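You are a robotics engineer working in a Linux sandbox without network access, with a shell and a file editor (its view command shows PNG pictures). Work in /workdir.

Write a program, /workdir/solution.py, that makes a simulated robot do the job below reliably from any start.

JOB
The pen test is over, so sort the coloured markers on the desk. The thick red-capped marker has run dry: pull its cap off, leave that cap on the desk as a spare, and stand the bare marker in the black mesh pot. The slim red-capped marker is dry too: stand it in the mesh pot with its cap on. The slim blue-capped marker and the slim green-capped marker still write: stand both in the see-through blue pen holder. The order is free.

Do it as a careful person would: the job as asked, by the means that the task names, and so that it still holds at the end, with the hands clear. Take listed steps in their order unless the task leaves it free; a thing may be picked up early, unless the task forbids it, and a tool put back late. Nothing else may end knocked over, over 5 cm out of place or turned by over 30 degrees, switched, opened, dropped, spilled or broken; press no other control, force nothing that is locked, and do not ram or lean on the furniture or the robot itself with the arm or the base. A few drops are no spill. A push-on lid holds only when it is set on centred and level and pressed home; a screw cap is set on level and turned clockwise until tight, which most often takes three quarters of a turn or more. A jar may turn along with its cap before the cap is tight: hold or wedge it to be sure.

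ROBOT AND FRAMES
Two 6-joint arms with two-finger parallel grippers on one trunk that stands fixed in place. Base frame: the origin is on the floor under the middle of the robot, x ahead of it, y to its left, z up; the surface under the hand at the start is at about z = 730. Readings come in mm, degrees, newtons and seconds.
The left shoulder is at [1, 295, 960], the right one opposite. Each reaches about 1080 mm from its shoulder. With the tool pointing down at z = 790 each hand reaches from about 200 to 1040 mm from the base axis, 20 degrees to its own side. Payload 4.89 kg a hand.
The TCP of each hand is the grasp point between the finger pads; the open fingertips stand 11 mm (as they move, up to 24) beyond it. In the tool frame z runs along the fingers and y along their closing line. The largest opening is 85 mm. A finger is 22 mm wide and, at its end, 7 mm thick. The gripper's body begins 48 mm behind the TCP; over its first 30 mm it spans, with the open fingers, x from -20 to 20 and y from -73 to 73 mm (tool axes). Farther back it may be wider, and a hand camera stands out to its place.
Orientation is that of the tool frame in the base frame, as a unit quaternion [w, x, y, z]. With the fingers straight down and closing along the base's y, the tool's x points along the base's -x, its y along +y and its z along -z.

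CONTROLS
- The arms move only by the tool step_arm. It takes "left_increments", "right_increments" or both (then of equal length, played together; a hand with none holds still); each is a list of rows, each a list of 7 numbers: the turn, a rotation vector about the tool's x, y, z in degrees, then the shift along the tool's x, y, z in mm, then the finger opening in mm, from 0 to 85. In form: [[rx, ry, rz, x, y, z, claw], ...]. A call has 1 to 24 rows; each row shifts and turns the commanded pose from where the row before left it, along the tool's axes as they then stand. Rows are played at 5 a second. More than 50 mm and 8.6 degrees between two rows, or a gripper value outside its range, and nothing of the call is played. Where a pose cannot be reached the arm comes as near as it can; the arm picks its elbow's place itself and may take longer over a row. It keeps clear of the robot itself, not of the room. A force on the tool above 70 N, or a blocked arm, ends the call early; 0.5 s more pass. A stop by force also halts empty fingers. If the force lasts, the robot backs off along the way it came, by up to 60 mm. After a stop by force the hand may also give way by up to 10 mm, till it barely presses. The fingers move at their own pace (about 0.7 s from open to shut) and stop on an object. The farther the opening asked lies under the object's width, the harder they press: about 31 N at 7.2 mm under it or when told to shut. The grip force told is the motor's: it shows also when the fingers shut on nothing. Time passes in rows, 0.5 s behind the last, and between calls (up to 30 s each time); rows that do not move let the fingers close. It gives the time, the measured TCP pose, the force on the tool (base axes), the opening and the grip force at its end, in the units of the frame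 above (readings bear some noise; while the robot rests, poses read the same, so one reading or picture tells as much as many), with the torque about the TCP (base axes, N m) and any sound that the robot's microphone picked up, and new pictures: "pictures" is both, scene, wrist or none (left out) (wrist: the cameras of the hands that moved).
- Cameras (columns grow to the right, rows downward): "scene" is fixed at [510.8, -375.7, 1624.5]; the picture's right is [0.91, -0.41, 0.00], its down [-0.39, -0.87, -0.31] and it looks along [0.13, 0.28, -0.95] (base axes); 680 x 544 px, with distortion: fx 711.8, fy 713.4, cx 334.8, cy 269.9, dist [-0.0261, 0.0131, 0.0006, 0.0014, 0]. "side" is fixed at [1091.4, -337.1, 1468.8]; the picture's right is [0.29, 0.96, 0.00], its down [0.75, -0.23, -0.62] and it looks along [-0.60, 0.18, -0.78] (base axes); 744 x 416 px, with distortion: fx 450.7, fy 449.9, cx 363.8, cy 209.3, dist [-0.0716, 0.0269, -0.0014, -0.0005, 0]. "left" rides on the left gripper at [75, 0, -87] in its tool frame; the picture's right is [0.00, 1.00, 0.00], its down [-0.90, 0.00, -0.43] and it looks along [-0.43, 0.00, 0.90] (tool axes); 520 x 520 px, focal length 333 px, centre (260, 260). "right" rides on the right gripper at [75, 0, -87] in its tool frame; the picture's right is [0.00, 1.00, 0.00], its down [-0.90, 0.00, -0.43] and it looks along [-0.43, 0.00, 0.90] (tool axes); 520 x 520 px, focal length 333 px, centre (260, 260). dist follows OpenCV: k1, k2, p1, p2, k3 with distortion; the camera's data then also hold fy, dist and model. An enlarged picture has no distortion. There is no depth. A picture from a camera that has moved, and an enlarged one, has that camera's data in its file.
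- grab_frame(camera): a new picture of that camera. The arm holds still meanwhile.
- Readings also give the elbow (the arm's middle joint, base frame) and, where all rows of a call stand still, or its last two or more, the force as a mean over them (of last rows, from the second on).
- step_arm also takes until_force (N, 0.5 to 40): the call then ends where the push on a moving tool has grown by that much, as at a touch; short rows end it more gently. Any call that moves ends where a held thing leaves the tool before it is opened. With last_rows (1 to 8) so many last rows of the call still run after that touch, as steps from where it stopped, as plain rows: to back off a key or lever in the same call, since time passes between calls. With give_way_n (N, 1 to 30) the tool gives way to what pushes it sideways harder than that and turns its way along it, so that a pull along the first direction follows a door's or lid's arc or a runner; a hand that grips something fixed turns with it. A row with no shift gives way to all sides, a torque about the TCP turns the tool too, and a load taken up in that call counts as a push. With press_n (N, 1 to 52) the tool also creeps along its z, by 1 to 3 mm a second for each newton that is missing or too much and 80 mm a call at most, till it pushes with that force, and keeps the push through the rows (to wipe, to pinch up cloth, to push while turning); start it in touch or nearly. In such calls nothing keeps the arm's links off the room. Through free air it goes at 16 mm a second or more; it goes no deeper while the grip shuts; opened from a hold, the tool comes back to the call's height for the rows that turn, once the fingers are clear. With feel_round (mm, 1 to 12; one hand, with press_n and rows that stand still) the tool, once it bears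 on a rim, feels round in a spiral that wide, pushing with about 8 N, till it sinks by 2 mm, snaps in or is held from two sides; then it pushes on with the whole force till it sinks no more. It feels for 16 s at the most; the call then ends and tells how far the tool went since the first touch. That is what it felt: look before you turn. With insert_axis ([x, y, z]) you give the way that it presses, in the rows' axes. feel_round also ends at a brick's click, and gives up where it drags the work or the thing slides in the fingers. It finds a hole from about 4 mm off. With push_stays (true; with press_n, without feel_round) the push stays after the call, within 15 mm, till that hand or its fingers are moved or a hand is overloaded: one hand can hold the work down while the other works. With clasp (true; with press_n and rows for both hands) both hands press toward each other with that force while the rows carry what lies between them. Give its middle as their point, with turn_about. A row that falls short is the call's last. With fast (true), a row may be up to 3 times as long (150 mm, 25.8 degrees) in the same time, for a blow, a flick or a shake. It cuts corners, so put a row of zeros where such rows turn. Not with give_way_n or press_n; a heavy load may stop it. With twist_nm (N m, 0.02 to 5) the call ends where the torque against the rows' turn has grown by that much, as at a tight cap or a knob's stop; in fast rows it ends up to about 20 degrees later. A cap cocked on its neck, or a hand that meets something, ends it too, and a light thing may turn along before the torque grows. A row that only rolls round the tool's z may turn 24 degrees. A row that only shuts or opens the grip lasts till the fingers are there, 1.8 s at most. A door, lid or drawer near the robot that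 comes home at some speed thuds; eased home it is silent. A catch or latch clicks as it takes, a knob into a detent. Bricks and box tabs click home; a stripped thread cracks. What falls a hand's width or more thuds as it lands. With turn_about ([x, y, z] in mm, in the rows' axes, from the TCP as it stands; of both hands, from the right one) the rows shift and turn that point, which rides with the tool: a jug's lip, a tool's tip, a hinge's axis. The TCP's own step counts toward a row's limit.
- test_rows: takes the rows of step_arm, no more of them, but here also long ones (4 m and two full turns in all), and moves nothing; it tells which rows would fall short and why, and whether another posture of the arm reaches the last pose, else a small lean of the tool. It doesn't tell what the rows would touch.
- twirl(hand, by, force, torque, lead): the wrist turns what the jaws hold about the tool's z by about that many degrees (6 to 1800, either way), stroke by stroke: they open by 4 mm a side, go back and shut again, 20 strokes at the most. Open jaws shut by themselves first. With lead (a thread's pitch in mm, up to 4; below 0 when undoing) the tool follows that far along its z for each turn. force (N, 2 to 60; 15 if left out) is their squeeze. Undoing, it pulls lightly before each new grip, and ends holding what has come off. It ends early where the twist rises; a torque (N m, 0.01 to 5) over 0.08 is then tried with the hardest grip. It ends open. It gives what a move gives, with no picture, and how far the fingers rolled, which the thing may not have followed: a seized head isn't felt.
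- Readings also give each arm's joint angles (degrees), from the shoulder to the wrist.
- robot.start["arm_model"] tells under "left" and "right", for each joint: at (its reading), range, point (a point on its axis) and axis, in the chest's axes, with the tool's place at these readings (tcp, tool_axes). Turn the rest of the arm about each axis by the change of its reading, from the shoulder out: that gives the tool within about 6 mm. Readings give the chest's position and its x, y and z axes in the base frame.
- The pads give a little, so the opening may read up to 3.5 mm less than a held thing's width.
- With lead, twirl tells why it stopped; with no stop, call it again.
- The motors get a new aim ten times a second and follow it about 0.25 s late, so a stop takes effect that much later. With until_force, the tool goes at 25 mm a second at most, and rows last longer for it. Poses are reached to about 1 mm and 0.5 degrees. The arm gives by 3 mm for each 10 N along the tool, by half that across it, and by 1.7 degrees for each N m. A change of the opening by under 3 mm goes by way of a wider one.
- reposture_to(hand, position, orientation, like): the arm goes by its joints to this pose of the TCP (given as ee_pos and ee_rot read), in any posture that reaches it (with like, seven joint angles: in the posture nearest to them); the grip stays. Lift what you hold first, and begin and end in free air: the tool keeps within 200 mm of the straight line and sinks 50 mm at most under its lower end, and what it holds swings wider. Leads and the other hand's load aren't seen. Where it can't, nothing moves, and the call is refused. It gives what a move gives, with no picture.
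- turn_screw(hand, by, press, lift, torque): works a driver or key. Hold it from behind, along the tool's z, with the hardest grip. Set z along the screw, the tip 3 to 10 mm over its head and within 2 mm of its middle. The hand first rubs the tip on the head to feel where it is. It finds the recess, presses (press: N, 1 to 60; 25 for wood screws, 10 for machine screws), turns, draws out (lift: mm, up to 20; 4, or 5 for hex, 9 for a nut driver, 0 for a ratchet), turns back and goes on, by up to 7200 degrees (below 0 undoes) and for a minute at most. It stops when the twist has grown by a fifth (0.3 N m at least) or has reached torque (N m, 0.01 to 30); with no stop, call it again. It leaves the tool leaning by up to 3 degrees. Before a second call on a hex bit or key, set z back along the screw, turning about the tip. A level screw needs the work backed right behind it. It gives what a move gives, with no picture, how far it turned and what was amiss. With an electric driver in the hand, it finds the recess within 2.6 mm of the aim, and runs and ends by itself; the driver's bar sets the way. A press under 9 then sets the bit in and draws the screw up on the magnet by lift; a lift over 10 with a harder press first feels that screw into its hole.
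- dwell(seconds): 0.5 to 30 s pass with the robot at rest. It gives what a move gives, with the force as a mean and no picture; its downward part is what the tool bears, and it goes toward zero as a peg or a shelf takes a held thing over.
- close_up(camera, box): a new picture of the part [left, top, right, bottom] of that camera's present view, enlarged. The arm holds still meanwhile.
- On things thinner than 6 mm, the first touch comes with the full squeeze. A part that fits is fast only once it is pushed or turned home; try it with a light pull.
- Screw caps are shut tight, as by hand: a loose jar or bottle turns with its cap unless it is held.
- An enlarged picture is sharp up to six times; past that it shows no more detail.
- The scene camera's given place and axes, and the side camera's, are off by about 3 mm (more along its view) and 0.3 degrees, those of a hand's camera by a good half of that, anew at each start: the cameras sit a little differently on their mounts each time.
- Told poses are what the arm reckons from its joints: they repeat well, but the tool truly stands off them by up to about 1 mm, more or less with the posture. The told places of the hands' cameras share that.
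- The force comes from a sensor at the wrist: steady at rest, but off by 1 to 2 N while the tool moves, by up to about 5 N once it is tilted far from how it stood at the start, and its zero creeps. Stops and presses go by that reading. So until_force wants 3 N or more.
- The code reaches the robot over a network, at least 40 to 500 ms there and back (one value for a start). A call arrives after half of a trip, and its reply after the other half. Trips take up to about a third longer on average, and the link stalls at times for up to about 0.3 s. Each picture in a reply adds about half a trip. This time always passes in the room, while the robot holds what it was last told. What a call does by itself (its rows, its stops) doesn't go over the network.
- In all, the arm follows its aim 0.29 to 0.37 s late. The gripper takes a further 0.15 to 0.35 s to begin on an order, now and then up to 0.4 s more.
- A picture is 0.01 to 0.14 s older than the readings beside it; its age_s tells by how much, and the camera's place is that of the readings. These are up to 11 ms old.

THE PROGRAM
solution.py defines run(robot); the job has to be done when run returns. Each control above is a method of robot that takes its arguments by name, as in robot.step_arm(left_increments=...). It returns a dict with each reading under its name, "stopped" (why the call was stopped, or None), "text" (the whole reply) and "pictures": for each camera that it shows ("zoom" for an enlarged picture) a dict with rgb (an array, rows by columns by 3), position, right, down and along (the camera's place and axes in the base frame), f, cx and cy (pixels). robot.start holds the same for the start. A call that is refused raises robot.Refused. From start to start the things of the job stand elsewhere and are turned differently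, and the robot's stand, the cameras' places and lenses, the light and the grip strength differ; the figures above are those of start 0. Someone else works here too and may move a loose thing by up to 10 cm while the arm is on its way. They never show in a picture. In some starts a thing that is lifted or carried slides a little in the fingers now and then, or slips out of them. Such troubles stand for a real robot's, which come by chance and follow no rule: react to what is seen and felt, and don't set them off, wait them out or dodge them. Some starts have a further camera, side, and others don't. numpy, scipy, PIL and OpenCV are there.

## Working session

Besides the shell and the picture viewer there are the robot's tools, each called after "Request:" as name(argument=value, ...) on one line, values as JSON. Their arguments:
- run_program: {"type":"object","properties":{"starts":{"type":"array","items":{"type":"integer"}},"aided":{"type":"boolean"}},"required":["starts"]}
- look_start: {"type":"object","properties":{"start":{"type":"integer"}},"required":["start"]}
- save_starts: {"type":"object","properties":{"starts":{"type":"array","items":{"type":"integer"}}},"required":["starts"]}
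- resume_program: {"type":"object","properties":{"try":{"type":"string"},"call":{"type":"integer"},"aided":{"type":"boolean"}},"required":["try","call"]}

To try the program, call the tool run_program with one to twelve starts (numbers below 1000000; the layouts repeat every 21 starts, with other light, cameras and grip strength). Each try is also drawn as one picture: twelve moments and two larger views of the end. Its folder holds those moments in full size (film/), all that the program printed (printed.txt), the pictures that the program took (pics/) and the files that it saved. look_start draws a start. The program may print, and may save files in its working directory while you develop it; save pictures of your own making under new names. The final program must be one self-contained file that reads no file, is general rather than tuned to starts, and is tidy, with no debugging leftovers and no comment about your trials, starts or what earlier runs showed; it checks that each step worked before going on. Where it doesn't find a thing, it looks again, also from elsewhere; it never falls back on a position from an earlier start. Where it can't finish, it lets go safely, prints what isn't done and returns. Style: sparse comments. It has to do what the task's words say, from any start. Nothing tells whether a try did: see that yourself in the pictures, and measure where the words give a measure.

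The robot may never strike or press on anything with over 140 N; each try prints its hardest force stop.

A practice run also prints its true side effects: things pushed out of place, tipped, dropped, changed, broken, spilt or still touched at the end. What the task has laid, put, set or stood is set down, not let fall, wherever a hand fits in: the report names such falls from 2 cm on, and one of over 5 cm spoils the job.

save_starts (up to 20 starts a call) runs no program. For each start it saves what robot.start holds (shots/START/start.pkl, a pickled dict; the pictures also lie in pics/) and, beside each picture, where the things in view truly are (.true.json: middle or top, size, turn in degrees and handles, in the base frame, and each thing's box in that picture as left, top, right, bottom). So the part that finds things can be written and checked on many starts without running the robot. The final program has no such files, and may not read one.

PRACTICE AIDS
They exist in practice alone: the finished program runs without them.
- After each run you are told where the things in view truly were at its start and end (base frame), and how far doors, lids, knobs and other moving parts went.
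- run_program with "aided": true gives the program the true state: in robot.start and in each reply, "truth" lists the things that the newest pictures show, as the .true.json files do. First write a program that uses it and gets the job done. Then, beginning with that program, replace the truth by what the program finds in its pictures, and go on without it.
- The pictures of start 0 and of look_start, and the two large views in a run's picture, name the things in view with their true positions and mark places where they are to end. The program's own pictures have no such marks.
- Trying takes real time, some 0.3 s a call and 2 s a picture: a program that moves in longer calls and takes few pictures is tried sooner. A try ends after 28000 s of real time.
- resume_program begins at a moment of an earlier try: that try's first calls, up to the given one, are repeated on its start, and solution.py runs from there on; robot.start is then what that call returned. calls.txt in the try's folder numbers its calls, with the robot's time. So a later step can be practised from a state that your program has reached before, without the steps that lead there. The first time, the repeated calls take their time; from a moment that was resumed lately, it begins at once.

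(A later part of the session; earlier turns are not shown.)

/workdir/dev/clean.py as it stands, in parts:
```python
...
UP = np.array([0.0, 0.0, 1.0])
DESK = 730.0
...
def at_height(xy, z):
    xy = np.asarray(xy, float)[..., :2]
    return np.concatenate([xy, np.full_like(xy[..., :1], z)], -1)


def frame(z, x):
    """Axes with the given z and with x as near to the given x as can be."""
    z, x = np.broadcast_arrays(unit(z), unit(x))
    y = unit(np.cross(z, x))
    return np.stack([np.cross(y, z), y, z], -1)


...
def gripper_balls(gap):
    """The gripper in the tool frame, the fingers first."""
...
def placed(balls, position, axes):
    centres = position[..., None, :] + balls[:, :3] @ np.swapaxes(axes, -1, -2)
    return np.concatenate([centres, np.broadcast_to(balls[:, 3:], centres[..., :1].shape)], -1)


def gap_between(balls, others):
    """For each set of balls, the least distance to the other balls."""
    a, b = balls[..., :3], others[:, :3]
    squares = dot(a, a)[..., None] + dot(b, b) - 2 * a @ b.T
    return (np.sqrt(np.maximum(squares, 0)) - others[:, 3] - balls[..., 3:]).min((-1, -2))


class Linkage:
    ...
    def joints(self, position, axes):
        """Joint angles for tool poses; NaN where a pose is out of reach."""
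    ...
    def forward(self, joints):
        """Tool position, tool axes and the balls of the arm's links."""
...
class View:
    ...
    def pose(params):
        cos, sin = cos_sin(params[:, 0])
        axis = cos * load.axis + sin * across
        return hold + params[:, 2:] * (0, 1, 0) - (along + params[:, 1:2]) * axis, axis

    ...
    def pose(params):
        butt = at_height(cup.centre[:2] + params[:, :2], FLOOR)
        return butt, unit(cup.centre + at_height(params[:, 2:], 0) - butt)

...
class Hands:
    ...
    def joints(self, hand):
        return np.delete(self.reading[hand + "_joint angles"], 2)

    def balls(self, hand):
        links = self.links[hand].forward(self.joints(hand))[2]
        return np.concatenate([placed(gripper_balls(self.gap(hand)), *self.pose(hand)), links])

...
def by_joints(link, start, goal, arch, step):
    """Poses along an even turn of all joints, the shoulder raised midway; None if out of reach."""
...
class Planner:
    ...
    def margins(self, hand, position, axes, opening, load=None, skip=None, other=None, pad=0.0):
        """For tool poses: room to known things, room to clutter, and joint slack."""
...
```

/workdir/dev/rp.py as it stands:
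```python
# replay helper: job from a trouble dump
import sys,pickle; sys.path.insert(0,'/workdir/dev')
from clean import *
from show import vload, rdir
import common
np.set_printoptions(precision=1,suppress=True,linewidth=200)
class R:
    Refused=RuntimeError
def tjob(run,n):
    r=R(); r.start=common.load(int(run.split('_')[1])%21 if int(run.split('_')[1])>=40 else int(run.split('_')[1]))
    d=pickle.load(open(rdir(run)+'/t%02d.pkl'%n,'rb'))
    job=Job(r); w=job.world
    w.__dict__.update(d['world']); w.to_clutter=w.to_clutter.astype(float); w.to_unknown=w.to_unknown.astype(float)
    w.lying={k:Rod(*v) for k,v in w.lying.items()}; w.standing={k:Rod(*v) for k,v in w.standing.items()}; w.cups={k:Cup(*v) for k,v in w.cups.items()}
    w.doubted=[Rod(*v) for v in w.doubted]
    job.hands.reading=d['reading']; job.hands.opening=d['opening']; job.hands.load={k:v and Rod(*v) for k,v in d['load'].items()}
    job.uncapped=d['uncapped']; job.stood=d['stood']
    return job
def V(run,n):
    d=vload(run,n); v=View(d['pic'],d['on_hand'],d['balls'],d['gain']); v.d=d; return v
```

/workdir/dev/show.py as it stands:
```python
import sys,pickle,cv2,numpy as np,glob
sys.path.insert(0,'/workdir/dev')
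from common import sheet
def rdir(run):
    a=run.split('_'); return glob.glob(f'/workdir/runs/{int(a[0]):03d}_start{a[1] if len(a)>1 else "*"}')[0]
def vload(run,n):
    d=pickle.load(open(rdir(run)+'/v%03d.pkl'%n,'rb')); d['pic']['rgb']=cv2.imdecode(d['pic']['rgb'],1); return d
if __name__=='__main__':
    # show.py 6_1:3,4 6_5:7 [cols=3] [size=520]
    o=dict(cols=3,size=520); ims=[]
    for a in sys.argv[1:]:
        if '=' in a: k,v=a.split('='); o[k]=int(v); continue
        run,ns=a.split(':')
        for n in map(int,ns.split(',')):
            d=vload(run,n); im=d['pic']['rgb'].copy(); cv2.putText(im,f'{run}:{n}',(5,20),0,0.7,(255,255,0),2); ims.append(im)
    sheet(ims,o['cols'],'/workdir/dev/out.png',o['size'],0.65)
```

Request:
run_program(starts=[18,19,20], aided=true)

```text
start 18: the program ran to its end; ended at 257 s after 144 calls; force stops 0; side effects: none; picture: runs/010_start18/film.png
truly, at the start (base frame, mm): red ink slim permanent marker middle [696.0, -200.0, 737.0], turned -90.0 degrees; reject pot top [682.0, -115.0, 734.0], turned -133.0 degrees; green ink slim permanent marker middle [606.0, -217.0, 737.0], turned -90.0 degrees; pen holder top [849.0, -185.0, 734.0], turned -180.0 degrees; blue ink slim permanent marker middle [676.0, -380.0, 737.0], turned -90.0 degrees; red ink permanent marker middle [675.0, -22.0, 738.0], turned -91.0 degrees; desk top top [720.0, 71.0, 730.0], turned -180.0 degrees; refillable permanent marker cap middle [668.0, 64.0, 738.0], turned 117.0 degrees; black ink refillable permanent marker middle [714.0, 87.0, 738.0], turned 117.0 degrees; mesh pen pot middle [682.0, -115.0, 779.0], turned -133.0 degrees; permanent marker cap middle [727.0, -23.0, 738.0], turned -91.0 degrees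; rubber stamp middle [690.0, 220.0, 769.0], turned -160.0 degrees; slim permanent marker cap middle [859.0, -57.0, 737.0], turned 28.0 degrees; fineliner cap middle [844.0, -82.0, 736.0], turned 29.0 degrees; slim whiteboard marker cap middle [893.0, -14.0, 737.0], turned 20.0 degrees; slim permanent marker cap middle [657.0, -218.0, 737.0], turned -90.0 degrees
truly, at the end (base frame, mm): red ink slim permanent marker middle [576.0, -291.0, 737.0], turned -89.0 degrees; reject pot top [682.0, -115.0, 734.0], turned -133.0 degrees; green ink slim permanent marker middle [489.0, -144.0, 737.0], turned -30.0 degrees; pen holder top [849.0, -185.0, 734.0], turned -180.0 degrees; blue ink slim permanent marker middle [676.0, -380.0, 737.0], turned -90.0 degrees; red ink permanent marker middle [683.0, -115.0, 798.0], turned -73.0 degrees; desk top top [720.0, 71.0, 730.0], turned -180.0 degrees; slim permanent marker cap middle [628.0, -291.0, 736.0], turned -89.0 degrees; slim permanent marker cap middle [515.0, -100.0, 737.0], turned -30.0 degrees; mesh pen pot middle [682.0, -115.0, 779.0], turned -133.0 degrees; slim permanent marker cap middle [727.0, -381.0, 737.0], turned -90.0 degrees; curled top note middle [837.0, -321.0, 759.0], its own corners [[880.0, -316.0, 790.0], [796.0, -337.0, 790.0], [799.0, -345.0, 736.0], [882.0, -325.0, 736.0]], 37% lying open; sticky note pad middle [832.0, -302.0, 733.0], turned -166.0 degrees; click pen middle [830.0, -312.0, 740.0], turned 104.0 degrees; pen holder middle [849.0, -185.0, 784.0], turned -180.0 degrees; click pen button middle [895.0, -297.0, 740.0], slid to -0.0 (shut 0.0, open 8.0)
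truly, parts that move: click pen button slides from 0 (shut) to 8 (open) mm: -0 at the start, -0 to -0 on the way, -0 at the end
Looking again: the thick red marker is not where it was seen
Looking again: no clear way for the left hand
Looking again: no clear way for the left hand
Looking again: no clear way for the left hand
Looking again: no clear way for the left hand
Looking again: no clear way for the left hand
Looking again: no clear way for the left hand
Looking again: no clear way for the left hand
Looking again: no clear way for the left hand
Looking again: no clear way for the left hand
Looking again: no clear way for the left hand
Looking again: no clear way for the left hand
Looking again: no clear way for the left hand
Looking again: no clear way for the left hand
Looking again: no clear way for the left hand
Looking again: no clear way for the left hand
Looking again: no clear way for the left hand
Looking again: no clear way for the left hand
Looking again: no clear way for the left hand
Looking again: no clear way for the left hand
Looking again: no clear way for the left hand
Looking again: no clear way for the left hand
Looking again: no clear way for the left hand
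Looking again: no clear way for the left hand
Looking again: no clear way for the left hand
Looking again: no clear way for the left hand
Looking again: no clear way for the left hand
Looking again: no clear way for the left hand
Looking again: no clear way for the left hand
Looking again: no clear way for the left hand
Looking again: no clear way for the left hand
Looking again: no clear way for the left hand
Looking again: no clear way for the left hand
Looking again: no clear way for the left hand
Looking again: no clear way for the left hand
Not done: slim red marker
Not done: slim green marker
Not done: slim blue marker

start 19: the program ran to its end; ended at 467 s after 249 calls; force stops 0; side effects: none; picture: runs/010_start19/film.png
truly, at the start (base frame, mm): red ink slim permanent marker middle [696.0, -250.0, 737.0], turned -90.0 degrees; green ink slim permanent marker middle [606.0, -267.0, 737.0], turned -90.0 degrees; pen holder top [849.0, -235.0, 734.0], turned -180.0 degrees; blue ink slim permanent marker middle [676.0, -430.0, 737.0], turned -90.0 degrees; red ink permanent marker middle [675.0, -72.0, 738.0], turned -91.0 degrees; desk top top [720.0, 21.0, 730.0], turned -180.0 degrees; refillable permanent marker cap middle [668.0, 14.0, 738.0], turned 117.0 degrees; rubber stamp middle [690.0, 170.0, 769.0], turned -160.0 degrees; black ink refillable permanent marker middle [714.0, 37.0, 738.0], turned 117.0 degrees; slim permanent marker cap middle [657.0, -268.0, 737.0], turned -90.0 degrees; permanent marker cap middle [727.0, -73.0, 738.0], turned -91.0 degrees; slim permanent marker cap middle [727.0, -431.0, 737.0], turned -90.0 degrees; mesh pen pot middle [858.0, 35.0, 779.0], turned 171.0 degrees; slim permanent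 marker cap middle [747.0, -251.0, 736.0], turned -90.0 degrees; curled top note middle [837.0, -371.0, 759.0], its own corners [[880.0, -366.0, 790.0], [796.0, -387.0, 790.0], [799.0, -395.0, 736.0], [882.0, -375.0, 736.0]], 37% lying open; ink pad middle [700.0, 310.0, 738.0], turned -180.0 degrees
truly, at the end (base frame, mm): red ink slim permanent marker middle [843.0, 18.0, 797.0], turned -33.0 degrees; reject pot top [858.0, 35.0, 734.0], turned 171.0 degrees; green ink slim permanent marker middle [877.0, -238.0, 799.0], turned -75.0 degrees; pen holder top [849.0, -235.0, 734.0], turned -180.0 degrees; blue ink slim permanent marker middle [856.0, -209.0, 799.0], turned -60.0 degrees; red ink permanent marker middle [859.0, 34.0, 798.0], turned -73.0 degrees; desk top top [720.0, 21.0, 730.0], turned -180.0 degrees; rubber stamp middle [690.0, 170.0, 769.0], turned -160.0 degrees; ink pad middle [700.0, 310.0, 738.0], turned -180.0 degrees; permanent marker cap middle [707.0, -171.0, 738.0], turned -90.0 degrees; refillable permanent marker cap middle [668.0, 14.0, 738.0], turned 117.0 degrees; slim permanent marker cap middle [856.0, -210.0, 850.0], turned -60.0 degrees; marker refill pot middle [700.0, 460.0, 765.0], turned -120.0 degrees; black ink refillable permanent marker middle [714.0, 37.0, 738.0], turned 117.0 degrees; slim permanent marker cap middle [877.0, -238.0, 850.0], turned -75.0 degrees; curled top note middle [837.0, -371.0, 759.0], its own corners [[880.0, -366.0, 790.0], [796.0, -387.0, 790.0], [799.0, -395.0, 736.0], [882.0, -375.0, 736.0]], 37% lying open
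truly, parts that move: click pen button slides from 0 (shut) to 8 (open) mm: -0 at the start, -0 to -0 on the way, -0 at the end
Looking again: the thick red marker is not where it was seen

start 20: the program ran to its end; ended at 472 s after 246 calls; force stops 0; side effects: none; picture: runs/010_start20/film.png
truly, at the start (base frame, mm): red ink slim permanent marker middle [746.0, -250.0, 737.0], turned -90.0 degrees; reject pot top [639.0, -171.0, 734.0], turned -133.0 degrees; green ink slim permanent marker middle [656.0, -267.0, 737.0], turned -90.0 degrees; pen holder top [899.0, -235.0, 734.0], turned -180.0 degrees; blue ink slim permanent marker middle [726.0, -430.0, 737.0], turned -90.0 degrees; red ink permanent marker middle [725.0, -72.0, 738.0], turned -91.0 degrees; desk top top [770.0, 21.0, 730.0], turned -180.0 degrees; refillable permanent marker cap middle [718.0, 14.0, 738.0], turned 117.0 degrees; rubber stamp middle [740.0, 170.0, 769.0], turned -160.0 degrees; black ink refillable permanent marker middle [764.0, 37.0, 738.0], turned 117.0 degrees; mesh pen pot middle [639.0, -171.0, 779.0], turned -133.0 degrees; permanent marker cap middle [777.0, -73.0, 738.0], turned -91.0 degrees; slim permanent marker cap middle [707.0, -268.0, 737.0], turned -90.0 degrees; slim permanent marker cap middle [909.0, -107.0, 737.0], turned 28.0 degrees; fineliner cap middle [894.0, -132.0, 736.0], turned 29.0 degrees; ink pad middle [750.0, 310.0, 738.0], turned -180.0 degrees
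truly, at the end (base frame, mm): red ink slim permanent marker middle [642.0, -190.0, 797.0], turned 55.0 degrees; reject pot top [639.0, -171.0, 734.0], turned -133.0 degrees; green ink slim permanent marker middle [928.0, -239.0, 799.0], turned -60.0 degrees; pen holder top [899.0, -235.0, 734.0], turned -180.0 degrees; blue ink slim permanent marker middle [905.0, -212.0, 799.0], turned -61.0 degrees; red ink permanent marker middle [637.0, -170.0, 798.0], turned -74.0 degrees; desk top top [770.0, 21.0, 730.0], turned -180.0 degrees; slim permanent marker cap middle [642.0, -189.0, 849.0], turned 55.0 degrees; mesh pen pot middle [639.0, -171.0, 779.0], turned -133.0 degrees; permanent marker cap middle [628.0, 62.0, 738.0], turned -31.0 degrees; rubber stamp middle [740.0, 170.0, 769.0], turned -160.0 degrees; ink pad middle [750.0, 310.0, 738.0], turned -180.0 degrees; refillable permanent marker cap middle [718.0, 14.0, 738.0], turned 117.0 degrees; marker refill pot middle [750.0, 460.0, 765.0], turned -120.0 degrees
truly, parts that move: click pen button slides from 0 (shut) to 8 (open) mm: -0 at the start, -0 to -0 on the way, -0 at the end
Looking again: the thick red marker is not where it was seen
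```

```bash
cd /workdir; grep -v "fit_lying\|find_cup V" runs/010_start18/log.txt | cut -c1-260 | head -48
```

```text
[ 10.9 c3] survey cup([ 681.8 -110.8] t0.0 e2.7) cup([ 849.3 -185.6] t37.6 e2.7) thick(b[608.1 -18.5 738.5] a-0.2/0.0 e4.5) red(b[ 632.  -197.6  736.5] a-0.2/0.0 e3.4) green(b[ 539.4 -218.1  736.5] a1.5/0.0 e3.4) blue(b[ 612.7 -379.2  736.5] a-0.3/0.0 e2.7) wa
[ 10.9 c3] FAULT thick
[ 10.9 c5] choose (-0.95 shift (G(left s70 sl120 sd1 r0 o33) thick(b[475.3 -12.9 738.5] a49.8/0.0 e0.0)))
[ 19.5 c5] TROUBLE the thick red marker is not where it was seen | None | None [616.5, 35.6, 887.8] [509.9, -330.7, 1049.3] 32.8 85.3 ['shift', 'pick', '_grasp', 'grasp', 'check_rod']
[ 31.8 c8] survey cup([ 681.7 -110.8] t0.0 e2.7) cup([ 849.2 -185.7] t37.7 e2.8) thick(b[607.8 -18.7 738.5] a-0.1/0.0 e4.5) red(b[ 631.8 -198.8  736.5] a0.6/0.0 e3.4) green(b[ 540.1 -218.3  736.5] a0.4/0.0 e7.1) blue(b[ 612.4 -379.3  736.5] a-0.3/0.0 e2.7) wal
[ 31.8 c9] choose (-1.10 shift (G(left s60 sl120 sd-1 r0 o33) thick(b[515.3 -19.9 738.5] a59.9/0.0 e0.0)))
[ 56.8 c10] grasp gap 16.4 dz -0.6
[ 58.5 c10] pick grip 36.4
[ 73.9 c10] choose (0.00 uncap (G(right s40 sl132 sd1 r0 o33) G(left s111 sl60 sd1 r0 o33)))
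[ 91.2 c10] grasp gap 16.4 dz -0.3
[107.9 c10] grasp gap 17.6 dz -0.5
[112.4 c11] play None heard=pop
[130.3 c12] choose (-0.69 stand (bare G(left s83 sl52 sd1 r0 o33)))
[130.3 c12] FAULT bare small
[148.5 c12] grasp gap 16.4 dz -0.4
[150.1 c12] pick grip 36.6
[150.1 c13] FAULT pot before
[150.1 c13] believed pot [ 610.8 -106.8  828. ]
[156.4 c14] find_held V25(0.65 bare(b[66.6 -0.  75.3] a-180.0/-38.5 e0.0)) was bare(b[66.  -0.  73.8] a-180.0/-38.0 e0.0)
[161.1 c14] find_held V28(0.68 bare(b[66.7 -0.  74.1] a-180.0/-37.8 e0.0)) was bare(b[66.6 -0.  75.3] a-180.0/-38.5 e0.0)
[161.1 c14] rim_in_place V28 pot 0.93
[164.7 c14] rim_in_place V29 pot 0.75
[168.3 c15] insert True
[174.6 c15] find_standing (V30 V31 V32)(0.91 bare(b[ 701.2 -104.1  734. ] a-155.0/80.0 e0.0))
[178.8 c23] choose (-2.11 shift (G(right s70 sl120 sd1 r0 o29) green(b[ 456.4 -199.1  736.5] a60.4/0.0 e0.0)))
[203.4 c24] grasp gap 12.8 dz -0.0
[205.0 c24] pick grip 37.5
[219.3 c28] choose (-4.41 shift (G(left s40 sl135 sd1 r0 o29) red(b[ 512.  -290.7  736.5] a0.6/0.0 e0.0)))
[241.2 c28] grasp gap 12.8 dz -0.8
[243.0 c28] pick grip 36.9
[253.7 c30] TROUBLE no clear way for the left hand | None | None [535.5, -291.3, 879.4] [510.7, -329.7, 1050.2] 24.4 85.3 ['work', 'choose', 'park', 'travel', 'route']
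[257.1 c30] TROUBLE no clear way for the left hand | None | None [535.8, -291.4, 924.9] [510.7, -329.7, 1050.2] 24.4 85.3 ['_survey', 'survey', 'look_at', 'travel', 'route']
[257.1 c31] TROUBLE no clear way for the left hand | None | None [535.8, -291.4, 924.9] [510.7, -329.7, 1050.2] 24.4 85.3 ['_survey', 'survey', 'look_at', 'travel', 'route']
[257.1 c32] TROUBLE no clear way for the left hand | None | None [535.8, -291.4, 924.9] [510.7, -329.7, 1050.2] 24.4 85.3 ['_survey', 'survey', 'look_at', 'travel', 'route']
[257.1 c33] TROUBLE no clear way for the left hand | None | None [535.8, -291.4, 924.9] [510.7, -329.7, 1050.2] 24.4 85.3 ['_survey', 'survey', 'look_at', 'travel', 'route']
[257.1 c34] TROUBLE no clear way for the left hand | None | None [535.8, -291.4, 924.9] [510.7, -329.7, 1050.2] 24.4 85.3 ['_survey', 'survey', 'look_at', 'travel', 'route']
[257.1 c35] TROUBLE no clear way for the left hand | None | None [535.8, -291.4, 924.9] [510.7, -329.7, 1050.2] 24.4 85.3 ['_survey', 'survey', 'look_at', 'travel', 'route']
[257.1 c35] TROUBLE no clear way for the left hand | None | None [535.8, -291.4, 924.9] [510.7, -329.7, 1050.2] 24.4 85.3 ['_survey', 'survey', 'look_at', 'travel', 'route']
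[257.1 c36] TROUBLE no clear way for the left hand | None | None [535.8, -291.4, 924.9] [510.7, -329.7, 1050.2] 24.4 85.3 ['_survey', 'survey', 'look_at', 'travel', 'route']
[257.1 c37] TROUBLE no clear way for the left hand | None | None [535.8, -291.4, 924.9] [510.7, -329.7, 1050.2] 24.4 85.3 ['_survey', 'survey', 'look_at', 'travel', 'route']
[257.1 c38] TROUBLE no clear way for the left hand | None | None [535.8, -291.4, 924.9] [510.7, -329.7, 1050.2] 24.4 85.3 ['_survey', 'survey', 'look_at', 'travel', 'route']
[257.1 c39] TROUBLE no clear way for the left hand | None | None [535.8, -291.4, 924.9] [510.7, -329.7, 1050.2] 24.4 85.3 ['_survey', 'survey', 'look_at', 'travel', 'route']
[257.1 c39] TROUBLE no clear way for the left hand | None | None [535.8, -291.4, 924.9] [510.7, -329.7, 1050.2] 24.4 85.3 ['_survey', 'survey', 'look_at', 'travel', 'route']
[257.1 c40] TROUBLE no clear way for the left hand | None | None [535.8, -291.4, 924.9] [510.7, -329.7, 1050.2] 24.4 85.3 ['_survey', 'survey', 'look_at', 'travel', 'route']
[257.1 c41] TROUBLE no clear way for the left hand | None | None [535.8, -291.4, 924.9] [510.7, -329.7, 1050.2] 24.4 85.3 ['_survey', 'survey', 'look_at', 'travel', 'route']
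[257.1 c42] TROUBLE no clear way for the left hand | None | None [535.8, -291.4, 924.9] [510.7, -329.7, 1050.2] 24.4 85.3 ['_survey', 'survey', 'look_at', 'travel', 'route']
[257.1 c43] TROUBLE no clear way for the left hand | None | None [535.8, -291.4, 924.9] [510.7, -329.7, 1050.2] 24.4 85.3 ['_survey', 'survey', 'look_at', 'travel', 'route']
[257.1 c44] TROUBLE no clear way for the left hand | None | None [535.8, -291.4, 924.9] [510.7, -329.7, 1050.2] 24.4 85.3 ['_survey', 'survey', 'look_at', 'travel', 'route']
```

```bash
cd /workdir; for s in 19 20; do echo == $s; grep -A7 "FAULT" runs/010_start$s/log.txt | grep -v "^--" | cut -c1-170; done | head -110
```

```text
== 19
[ 13.9 c3] FAULT thick
[ 13.9 c5] choose (-0.95 shift (G(left s70 sl120 sd-1 r0 o33) thick(b[474.9 -72.5 738.5] a49.4/0.0 e0.0)))
[ 26.1 c5] fit_lying V7(0.00 thick(b[560.2 -42.5 738.5] a19.4/0.0 e2.1))
[ 26.1 c5] TROUBLE the thick red marker is not where it was seen | None | None [621.7, -18.5, 887.8] [510.2, -329.6, 1049.6] 33.2 85.2 ['shift', 'pick', '_grasp', 'grasp'
[ 45.9 c8] survey cup([859.4  34.5] t0.0 e2.8) cup([ 852.4 -235.8] t37.3 e2.6) thick(b[610.5 -72.4 738.5] a-0.6/0.0 e2.8) red(b[ 633.1 -249.4  736.5] a-1.2/0.0 e2.6) gree
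[ 45.9 c10] choose (-0.95 shift (G(left s70 sl120 sd-1 r0 o33) thick(b[ 540.8 -169.2  738.5] a-0.6/0.0 e0.0)))
[ 58.7 c10] fit_lying V14(0.83 thick(b[608.1 -68.6 738.5] a-1.0/0.0 e2.1))
[ 58.7 c10] fit_lying V14(0.39 red(b[610.2 -65.8 736.5] a-1.8/0.0 e2.1))
[157.6 c13] FAULT bare small
[161.6 c13] fit_lying V20(0.74 bare(b[ 544.6 -172.3  738.5] a0.9/0.0 e2.1))
[161.6 c13] find_cup V20pot(0.00 cup([847.4  22.5] t0.0 e4.3))
[161.6 c13] find_cup V20holder(0.00 cup([ 840.4 -247.8] t0.0 e3.6))
[168.3 c13] fit_lying V21(0.87 bare(b[ 544.7 -170.6  738.5] a-0.5/0.0 e1.7))
[177.4 c13] grasp gap 16.4 dz -0.1
[179.3 c13] pick grip 34.3
[179.3 c13] FAULT pot before
[179.3 c13] believed pot [921.3  67.3 828. ]
[182.6 c13] find_cup V22pot(0.02 cup([907.   69.5] t0.0 e2.4))
[186.1 c14] find_cup V25pot(0.91 cup([858.5  33.5] t0.0 e2.3))
[186.1 c14] find_held V25(0.79 bare(b[65.4  0.  75. ] a-180.0/-38.8 e0.0)) was bare(b[66.   0.  73.8] a-180.0/-38.0 e0.0)
[191.6 c15] find_held V28(0.88 bare(b[66.8  0.  74. ] a-180.0/-37.7 e0.0)) was bare(b[65.4  0.  75. ] a-180.0/-38.8 e0.0)
[191.6 c15] rim_in_place V28 pot 0.74
[195.6 c15] rim_in_place V29 pot 0.82
[276.5 c24] FAULT pot after
[276.5 c24] believed pot [858.5 -22.4 828. ]
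[276.5 c24] find_held V37(0.85 red(b[97.1  0.  79.6] a-180.0/-30.0 e0.0)) was red(b[97.1  0.  79.6] a-180.0/-30.0 e0.0)
[283.3 c25] find_held V40(0.83 red(b[97.2  0.  79.5] a-180.0/-29.9 e0.0)) was red(b[97.1  0.  79.6] a-180.0/-30.0 e0.0)
[283.3 c25] rim_in_place V40 pot 0.24
[285.3 c25] insert False
[288.5 c25] find_cup V41pot(0.06 cup([865.2 -15.5] t0.0 e2.2))
[293.0 c26] find_cup V44pot(0.93 cup([857.6  32.6] t0.0 e2.2))
[345.6 c28] FAULT holder after
[345.6 c28] believed holder [ 826.8 -234.1  839. ]
[345.6 c29] find_held V54(0.85 green(b[102.1  -0.   81.6] a180.0/-29.6 e0.0)) was green(b[100.6  -0.   81.6] a180.0/-30.0 e0.0)
[352.1 c29] find_held V57(0.83 green(b[101.5  -0.   80.9] a180.0/-29.5 e0.0)) was green(b[102.1  -0.   81.6] a180.0/-29.6 e0.0)
[352.1 c29] rim_in_place V57 holder inf
[356.4 c29] insert False
[359.3 c29] find_cup V58holder(0.49 cup([ 837.6 -247.7] t39.4 e2.2))
[359.3 c30] find_held V58(0.88 green(b[101.5  -0.   80.9] a180.0/-29.5 e0.0)) was green(b[101.5  -0.   80.9] a180.0/-29.5 e0.0)
[400.3 c32] FAULT blue small
[403.0 c32] fit_lying V70(0.81 blue(b[ 612.4 -431.   736.5] a-0.5/0.0 e2.1))
[403.0 c32] find_cup V70pot(0.00 cup([846.8  22.6] t0.0 e9.2))
[403.0 c32] find_cup V70holder(0.00 cup([ 839.8 -246.2] t0.0 e3.9))
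[409.9 c32] fit_lying V71(0.89 blue(b[ 613.8 -431.1  736.5] a-0.0/0.0 e1.7))
[419.3 c32] grasp gap 15.2 dz -0.0
[421.2 c32] pick grip 35.1
[421.2 c32] FAULT slide
[424.4 c32] find_cup V72holder(0.78 cup([ 852.  -235.9] t37.5 e2.2))
[424.4 c32] find_standing (V72 V73 V74)(1.00 green(b[ 879.4 -235.9  734. ] a180.0/90.0 e0.0))
[424.4 c33] find_held V72(0.76 blue(b[109.1   0.   66.5] a-180.0/-21.6 e0.0)) was blue(b[122.8   0.   39. ] a-180.0/-8.0 e0.0)
[431.2 c33] find_held V75(0.70 blue(b[107.8   0.   64.9] a-180.0/-21.2 e0.0)) was blue(b[109.1   0.   66.5] a-180.0/-21.6 e0.0)
[431.2 c33] rim_in_place V75 holder inf
[435.3 c33] rim_in_place V76 holder 0.65
[439.6 c33] insert True
== 20
[ 12.7 c2] FAULT thick
[ 12.7 c4] choose (-0.95 shift (G(left s70 sl120 sd-1 r0 o33) thick(b[534.7 -72.4 738.5] a49.1/0.0 e0.0)))
[ 25.2 c4] fit_lying V7(0.00 thick(b[611.  -37.7 738.5] a19.1/0.0 e2.1))
[ 25.2 c4] TROUBLE the thick red marker is not where it was seen | None | None [671.2, -13.8, 887.2] [509.2, -331.4, 1049.2] 33.1 85.2 ['shift', 'pick', '_grasp', 'grasp'
[ 43.5 c7] survey cup([ 635.1 -169.8] t0.0 e2.6) cup([ 899.7 -233.9] t37.4 e2.9) thick(b[661.1 -67.8 738.5] a-0.7/0.0 e2.9) red(b[ 682.  -248.7  736.5] a0.5/0.0 e3.9) gre
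[ 43.5 c9] choose (-1.20 shift (G(left s80 sl120 sd1 r0 o33) thick(b[544.6 -79.5 738.5] a59.3/0.0 e0.0)))
[ 53.1 c9] fit_lying V14(0.85 thick(b[659.5 -67.7 738.5] a-0.8/0.0 e2.6))
[ 53.1 c9] fit_lying V14(0.43 red(b[664.3 -64.8 736.5] a-1.2/0.0 e2.6))
[152.2 c12] FAULT bare small
[157.9 c13] fit_lying V20(0.95 bare(b[543.4 -77.1 738.5] a58.4/0.0 e2.1))
[157.9 c13] find_cup V20pot(0.64 cup([ 636.5 -167.3] t0.0 e3.0))
[157.9 c13] find_cup V20holder(0.00 cup([ 887.7 -245.9] t0.0 e7.3))
[164.8 c13] fit_lying V21(0.74 bare(b[543.6 -76.2 738.5] a58.6/0.0 e1.7))
[174.3 c13] grasp gap 16.3 dz 0.0
[176.3 c13] pick grip 43.9
[176.3 c13] FAULT pot before
[176.3 c13] believed pot [ 687.8 -215.9  828. ]
[179.4 c13] find_cup V22pot(0.03 cup([ 673.8 -201.2] t0.0 e2.1))
[183.5 c14] find_cup V25pot(0.76 cup([ 637.1 -168.8] t0.0 e2.2))
[183.5 c14] find_held V25(0.67 bare(b[67.   0.  74.4] a180.0/-37.9 e0.0)) was bare(b[66.   0.  73.8] a180.0/-38.0 e0.0)
[190.0 c15] find_held V28(0.65 bare(b[66.7  0.  73.4] a180.0/-37.5 e0.0)) was bare(b[67.   0.  74.4] a180.0/-37.9 e0.0)
[190.0 c15] rim_in_place V28 pot 0.78
[194.2 c15] rim_in_place V29 pot 0.97
[277.6 c23] FAULT pot after
[277.6 c23] believed pot [ 595.1 -140.7  828. ]
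[277.6 c23] find_held V37(0.91 red(b[97.2  0.  79.8] a-180.0/-30.1 e0.0)) was red(b[97.1  0.  79.6] a-180.0/-30.0 e0.0)
[289.7 c24] find_held V40(0.89 red(b[96.6  0.  79.7] a-180.0/-30.1 e0.0)) was red(b[97.2  0.  79.8] a-180.0/-30.1 e0.0)
[289.7 c24] rim_in_place V40 pot 0.19
[291.9 c24] insert False
[295.2 c24] find_cup V41pot(0.03 cup([ 599.1 -139.5] t0.0 e2.1))
[299.3 c25] find_cup V44pot(0.70 cup([ 636.1 -168.8] t0.0 e2.2))
[357.5 c28] FAULT holder after
[357.5 c28] believed holder [ 904.5 -261.2  839. ]
[357.5 c28] find_held V54(0.88 green(b[100.4  -0.   80.6] a180.0/-29.6 e0.0)) was green(b[100.6  -0.   81.6] a180.0/-30.0 e0.0)
[364.2 c28] find_held V57(0.95 green(b[100.4  -0.   80.6] a180.0/-29.6 e0.0)) was green(b[100.4  -0.   80.6] a180.0/-29.6 e0.0)
[364.2 c28] rim_in_place V57 holder inf
[368.9 c28] insert False
[371.9 c28] find_cup V58holder(0.34 cup([ 908.8 -247. ] t38.8 e2.2))
[375.8 c29] find_cup V61holder(0.93 cup([ 900.9 -236.4] t37.7 e2.2))
[404.0 c30] FAULT blue small
[406.9 c31] fit_lying V69(0.88 blue(b[ 660.6 -428.7  736.5] a-0.7/0.0 e2.1))
[406.9 c31] find_cup V69pot(0.00 cup([ 624.6 -181.6] t0.0 e4.3))
[406.9 c31] find_cup V69holder(0.00 cup([ 886.8 -247. ] t0.0 e3.8))
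[414.2 c31] fit_lying V70(0.82 blue(b[ 660.  -429.8  736.5] a0.3/0.0 e1.7))
[423.7 c31] grasp gap 15.1 dz 0.3
[425.6 c31] pick grip 43.8
[425.6 c31] FAULT slide
[428.7 c31] find_cup V71holder(0.94 cup([ 900.9 -236.4] t37.8 e2.2))
[428.7 c31] find_standing (V71 V72 V73)(0.80 green(b[ 930.9 -242.9  734. ] a-90.0/89.7 e0.0))
[428.7 c31] find_held V71(0.71 blue(b[108.5  -0.   65.2] a-180.0/-21.2 e0.0)) was blue(b[122.8  -0.   39. ] a-180.0/-8.0 e0.0)
[435.7 c32] find_held V74(0.68 blue(b[107.9  -0.   64.6] a-180.0/-21.0 e0.0)) was blue(b[108.5  -0.   65.2] a-180.0/-21.2 e0.0)
[435.7 c32] rim_in_place V74 holder inf
[440.1 c32] rim_in_place V75 holder 0.66
[444.5 c32] insert True
```

```bash
cd /workdir; awk '/V58holder/,/FAULT blue/' runs/010_start19/log.txt | cut -c1-200; awk '/FAULT pot before/,/insert/' runs/010_start18/log.txt | cut -c1-200;  cat > dev/t12.py <<'EOF'
from rp import *
job=tjob('10_18',2); h=job.hands; pl=job.planner
start=h.pose('left'); link=h.links['left']
print(start[0],start[1][:,2],h.joints('left'),link.joints(*start))
print('gap to other',gap_between(h.balls('left')[None],h.balls('right')))
goal=at_height(job.PARK['left'],DESK+320),frame(-UP,[-1,0,0])
for arch in (0,5,12):
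    P,A=map(np.array,zip(start,*by_joints(link,start,goal,arch,14.)))
    print(arch,pl.margins('left',P,A,85)[0][:40])
print(job.world.wall)
for hand,ps in (('right',[(400,-450,350),(350,-480,350),(330,-430,380),(300,-450,330)]),('left',[(400,450,350),(330,430,380)])):
  for p in ps:
    P=np.array([[p[0],p[1],DESK+p[2]]],float); A=frame(-UP,[-1,0,0])[None]
    j=h.links[hand].joints(P,A); b=np.concatenate([placed(gripper_balls(85),P,A),h.links[hand].forward(j)[2]],1)[0]
    print(hand,p,j,pl.margins(hand,P,A,85),'ymin',(b[:,1]-b[:,3]).min(),'ymax',(b[:,1]+b[:,3]).max(),'xmin',(b[:,0]-b[:,3]).min())
EOF
cd dev; python3 t12.py
```

```text
[359.3 c29] find_cup V58holder(0.49 cup([ 837.6 -247.7] t39.4 e2.2))
[359.3 c30] find_held V58(0.88 green(b[101.5  -0.   80.9] a180.0/-29.5 e0.0)) was green(b[101.5  -0.   80.9] a180.0/-29.5 e0.0)
[365.5 c30] find_held V61(0.89 green(b[101.8  -0.   79.7] a180.0/-28.9 e0.0)) was green(b[101.5  -0.   80.9] a180.0/-29.5 e0.0)
[365.5 c30] rim_in_place V61 holder inf
[370.0 c30] insert False
[373.0 c30] find_cup V62holder(0.71 cup([ 851.8 -236.2] t37.5 e2.2))
[373.0 c31] find_held V62(0.88 green(b[102.   -0.   80.7] a180.0/-29.3 e0.0)) was green(b[101.8  -0.   79.7] a180.0/-28.9 e0.0)
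[379.6 c31] find_held V65(0.90 green(b[101.1  -0.   80.3] a180.0/-29.3 e0.0)) was green(b[102.   -0.   80.7] a180.0/-29.3 e0.0)
[379.6 c31] rim_in_place V65 holder inf
[383.6 c31] rim_in_place V66 holder 0.60
[387.9 c31] insert True
[395.2 c31] find_cup V67holder(0.63 cup([ 851.8 -234.2] t36.9 e2.1))
[395.2 c31] find_standing (V67 V68 V69)(1.00 green(b[ 876.1 -238.3  734. ] a-92.1/89.7 e0.0))
[400.3 c32] choose (-2.11 stand (blue G(right s116 sl68 sd1 r0 o29)))
[400.3 c32] FAULT blue small
[150.1 c13] FAULT pot before
[150.1 c13] believed pot [ 610.8 -106.8  828. ]
[153.8 c13] find_cup V22pot(0.00 cup([ 598.8 -118.8] t0.0 e2.2))
[156.4 c13] find_cup V25pot(0.77 cup([ 681.8 -114.2] t0.0 e2.2))
[156.4 c14] find_held V25(0.65 bare(b[66.6 -0.  75.3] a-180.0/-38.5 e0.0)) was bare(b[66.  -0.  73.8] a-180.0/-38.0 e0.0)
[161.1 c14] find_held V28(0.68 bare(b[66.7 -0.  74.1] a-180.0/-37.8 e0.0)) was bare(b[66.6 -0.  75.3] a-180.0/-38.5 e0.0)
[161.1 c14] rim_in_place V28 pot 0.93
[164.7 c14] rim_in_place V29 pot 0.75
[168.3 c15] insert True
[ 535.5 -291.3  879.4] [ 0.7  0.  -0.7] [ 57.   53.9  67.9 149.7 126.9  48.4] [ 57.   54.   67.9 149.7 126.9  48.5]
gap to other [37.7]
0 [ 29.7  22.7  16.5   7.7   1.3  -1.2   0.6   2.4   2.9   7.3  14.8  24.2  33.6  43.3  53.8  65.5  78.   91.1  94.2  97.  101.6 130.7 136.3 142.7 149.9 157.9 164.3 164.3 164.3 164.3 164.3 164.3 164.3
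 164.3 164.3 164.3 164.3 164.3 164.3 164.3]
5 [ 29.7  20.3  11.5   4.4  -1.6  -4.9  -3.5  -3.3  -2.8   1.8   9.7  18.7  28.2  37.9  48.4  59.9  71.7  81.5  92.3 103.7 115.6 127.9 140.4 153.  164.3 164.3 164.3 164.3 164.3 164.3 164.3 164.3 164.3
 164.3 164.3 164.3 164.3 164.3 164.3 164.3]
12 [ 29.7  18.2   7.2  -2.8  -8.2 -10.3 -10.6  -8.1  -9.6  -6.5  -4.2   3.2  12.3  15.7  20.7  29.2  39.7  50.9  62.4  73.8  85.4  97.3 109.2 121.3 133.7 146.3 159.3 164.3 164.3 164.3 164.3 164.3 164.3
 164.3 164.3 164.3 164.3 164.3 164.3 164.3]
-579.0
right (400, -450, 350) [[-28.2 -24.7 118.2  93.6  90.  -28.2]] (array([3.]), array([95.7]), array([33.8])) ymin -575.9592535935165 ymax -148.53571777338806 xmin -158.99069844718514
right (350, -480, 350) [[-38.6 -32.4 122.   89.6  90.  -38.6]] (array([2.4]), array([96.1]), array([27.6])) ymin -576.559981659789 ymax -103.8680429920039 xmin -179.69723714051554
right (330, -430, 380) [[-31.9 -36.7 119.2  82.5  90.  -31.9]] (array([33.2]), array([95.7]), array([23.3])) ymin -545.7808636522052 ymax -102.55494136656668 xmin -218.04473925980614
right (300, -450, 330) [[-40.8 -42.9 128.5  85.5  90.  -40.8]] (array([38.8]), array([96.4]), array([17.1])) ymin -540.1808523294762 ymax -60.33017436530011 xmin -220.56616975320395
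left (400, 450, 350) [[-28.1 -24.7 118.2  93.6  90.  -28.1]] (array([164.3]), array([78.5]), array([33.8])) ymin 148.7776606396761 ymax 576.0464169073326 xmin -159.05851734483
left (330, 430, 380) [[-31.8 -36.7 119.2  82.5  90.  -31.8]] (array([164.3]), array([80.6]), array([23.3])) ymin 102.85435958231449 ymax 545.8966299062208 xmin -218.1527234147751
```

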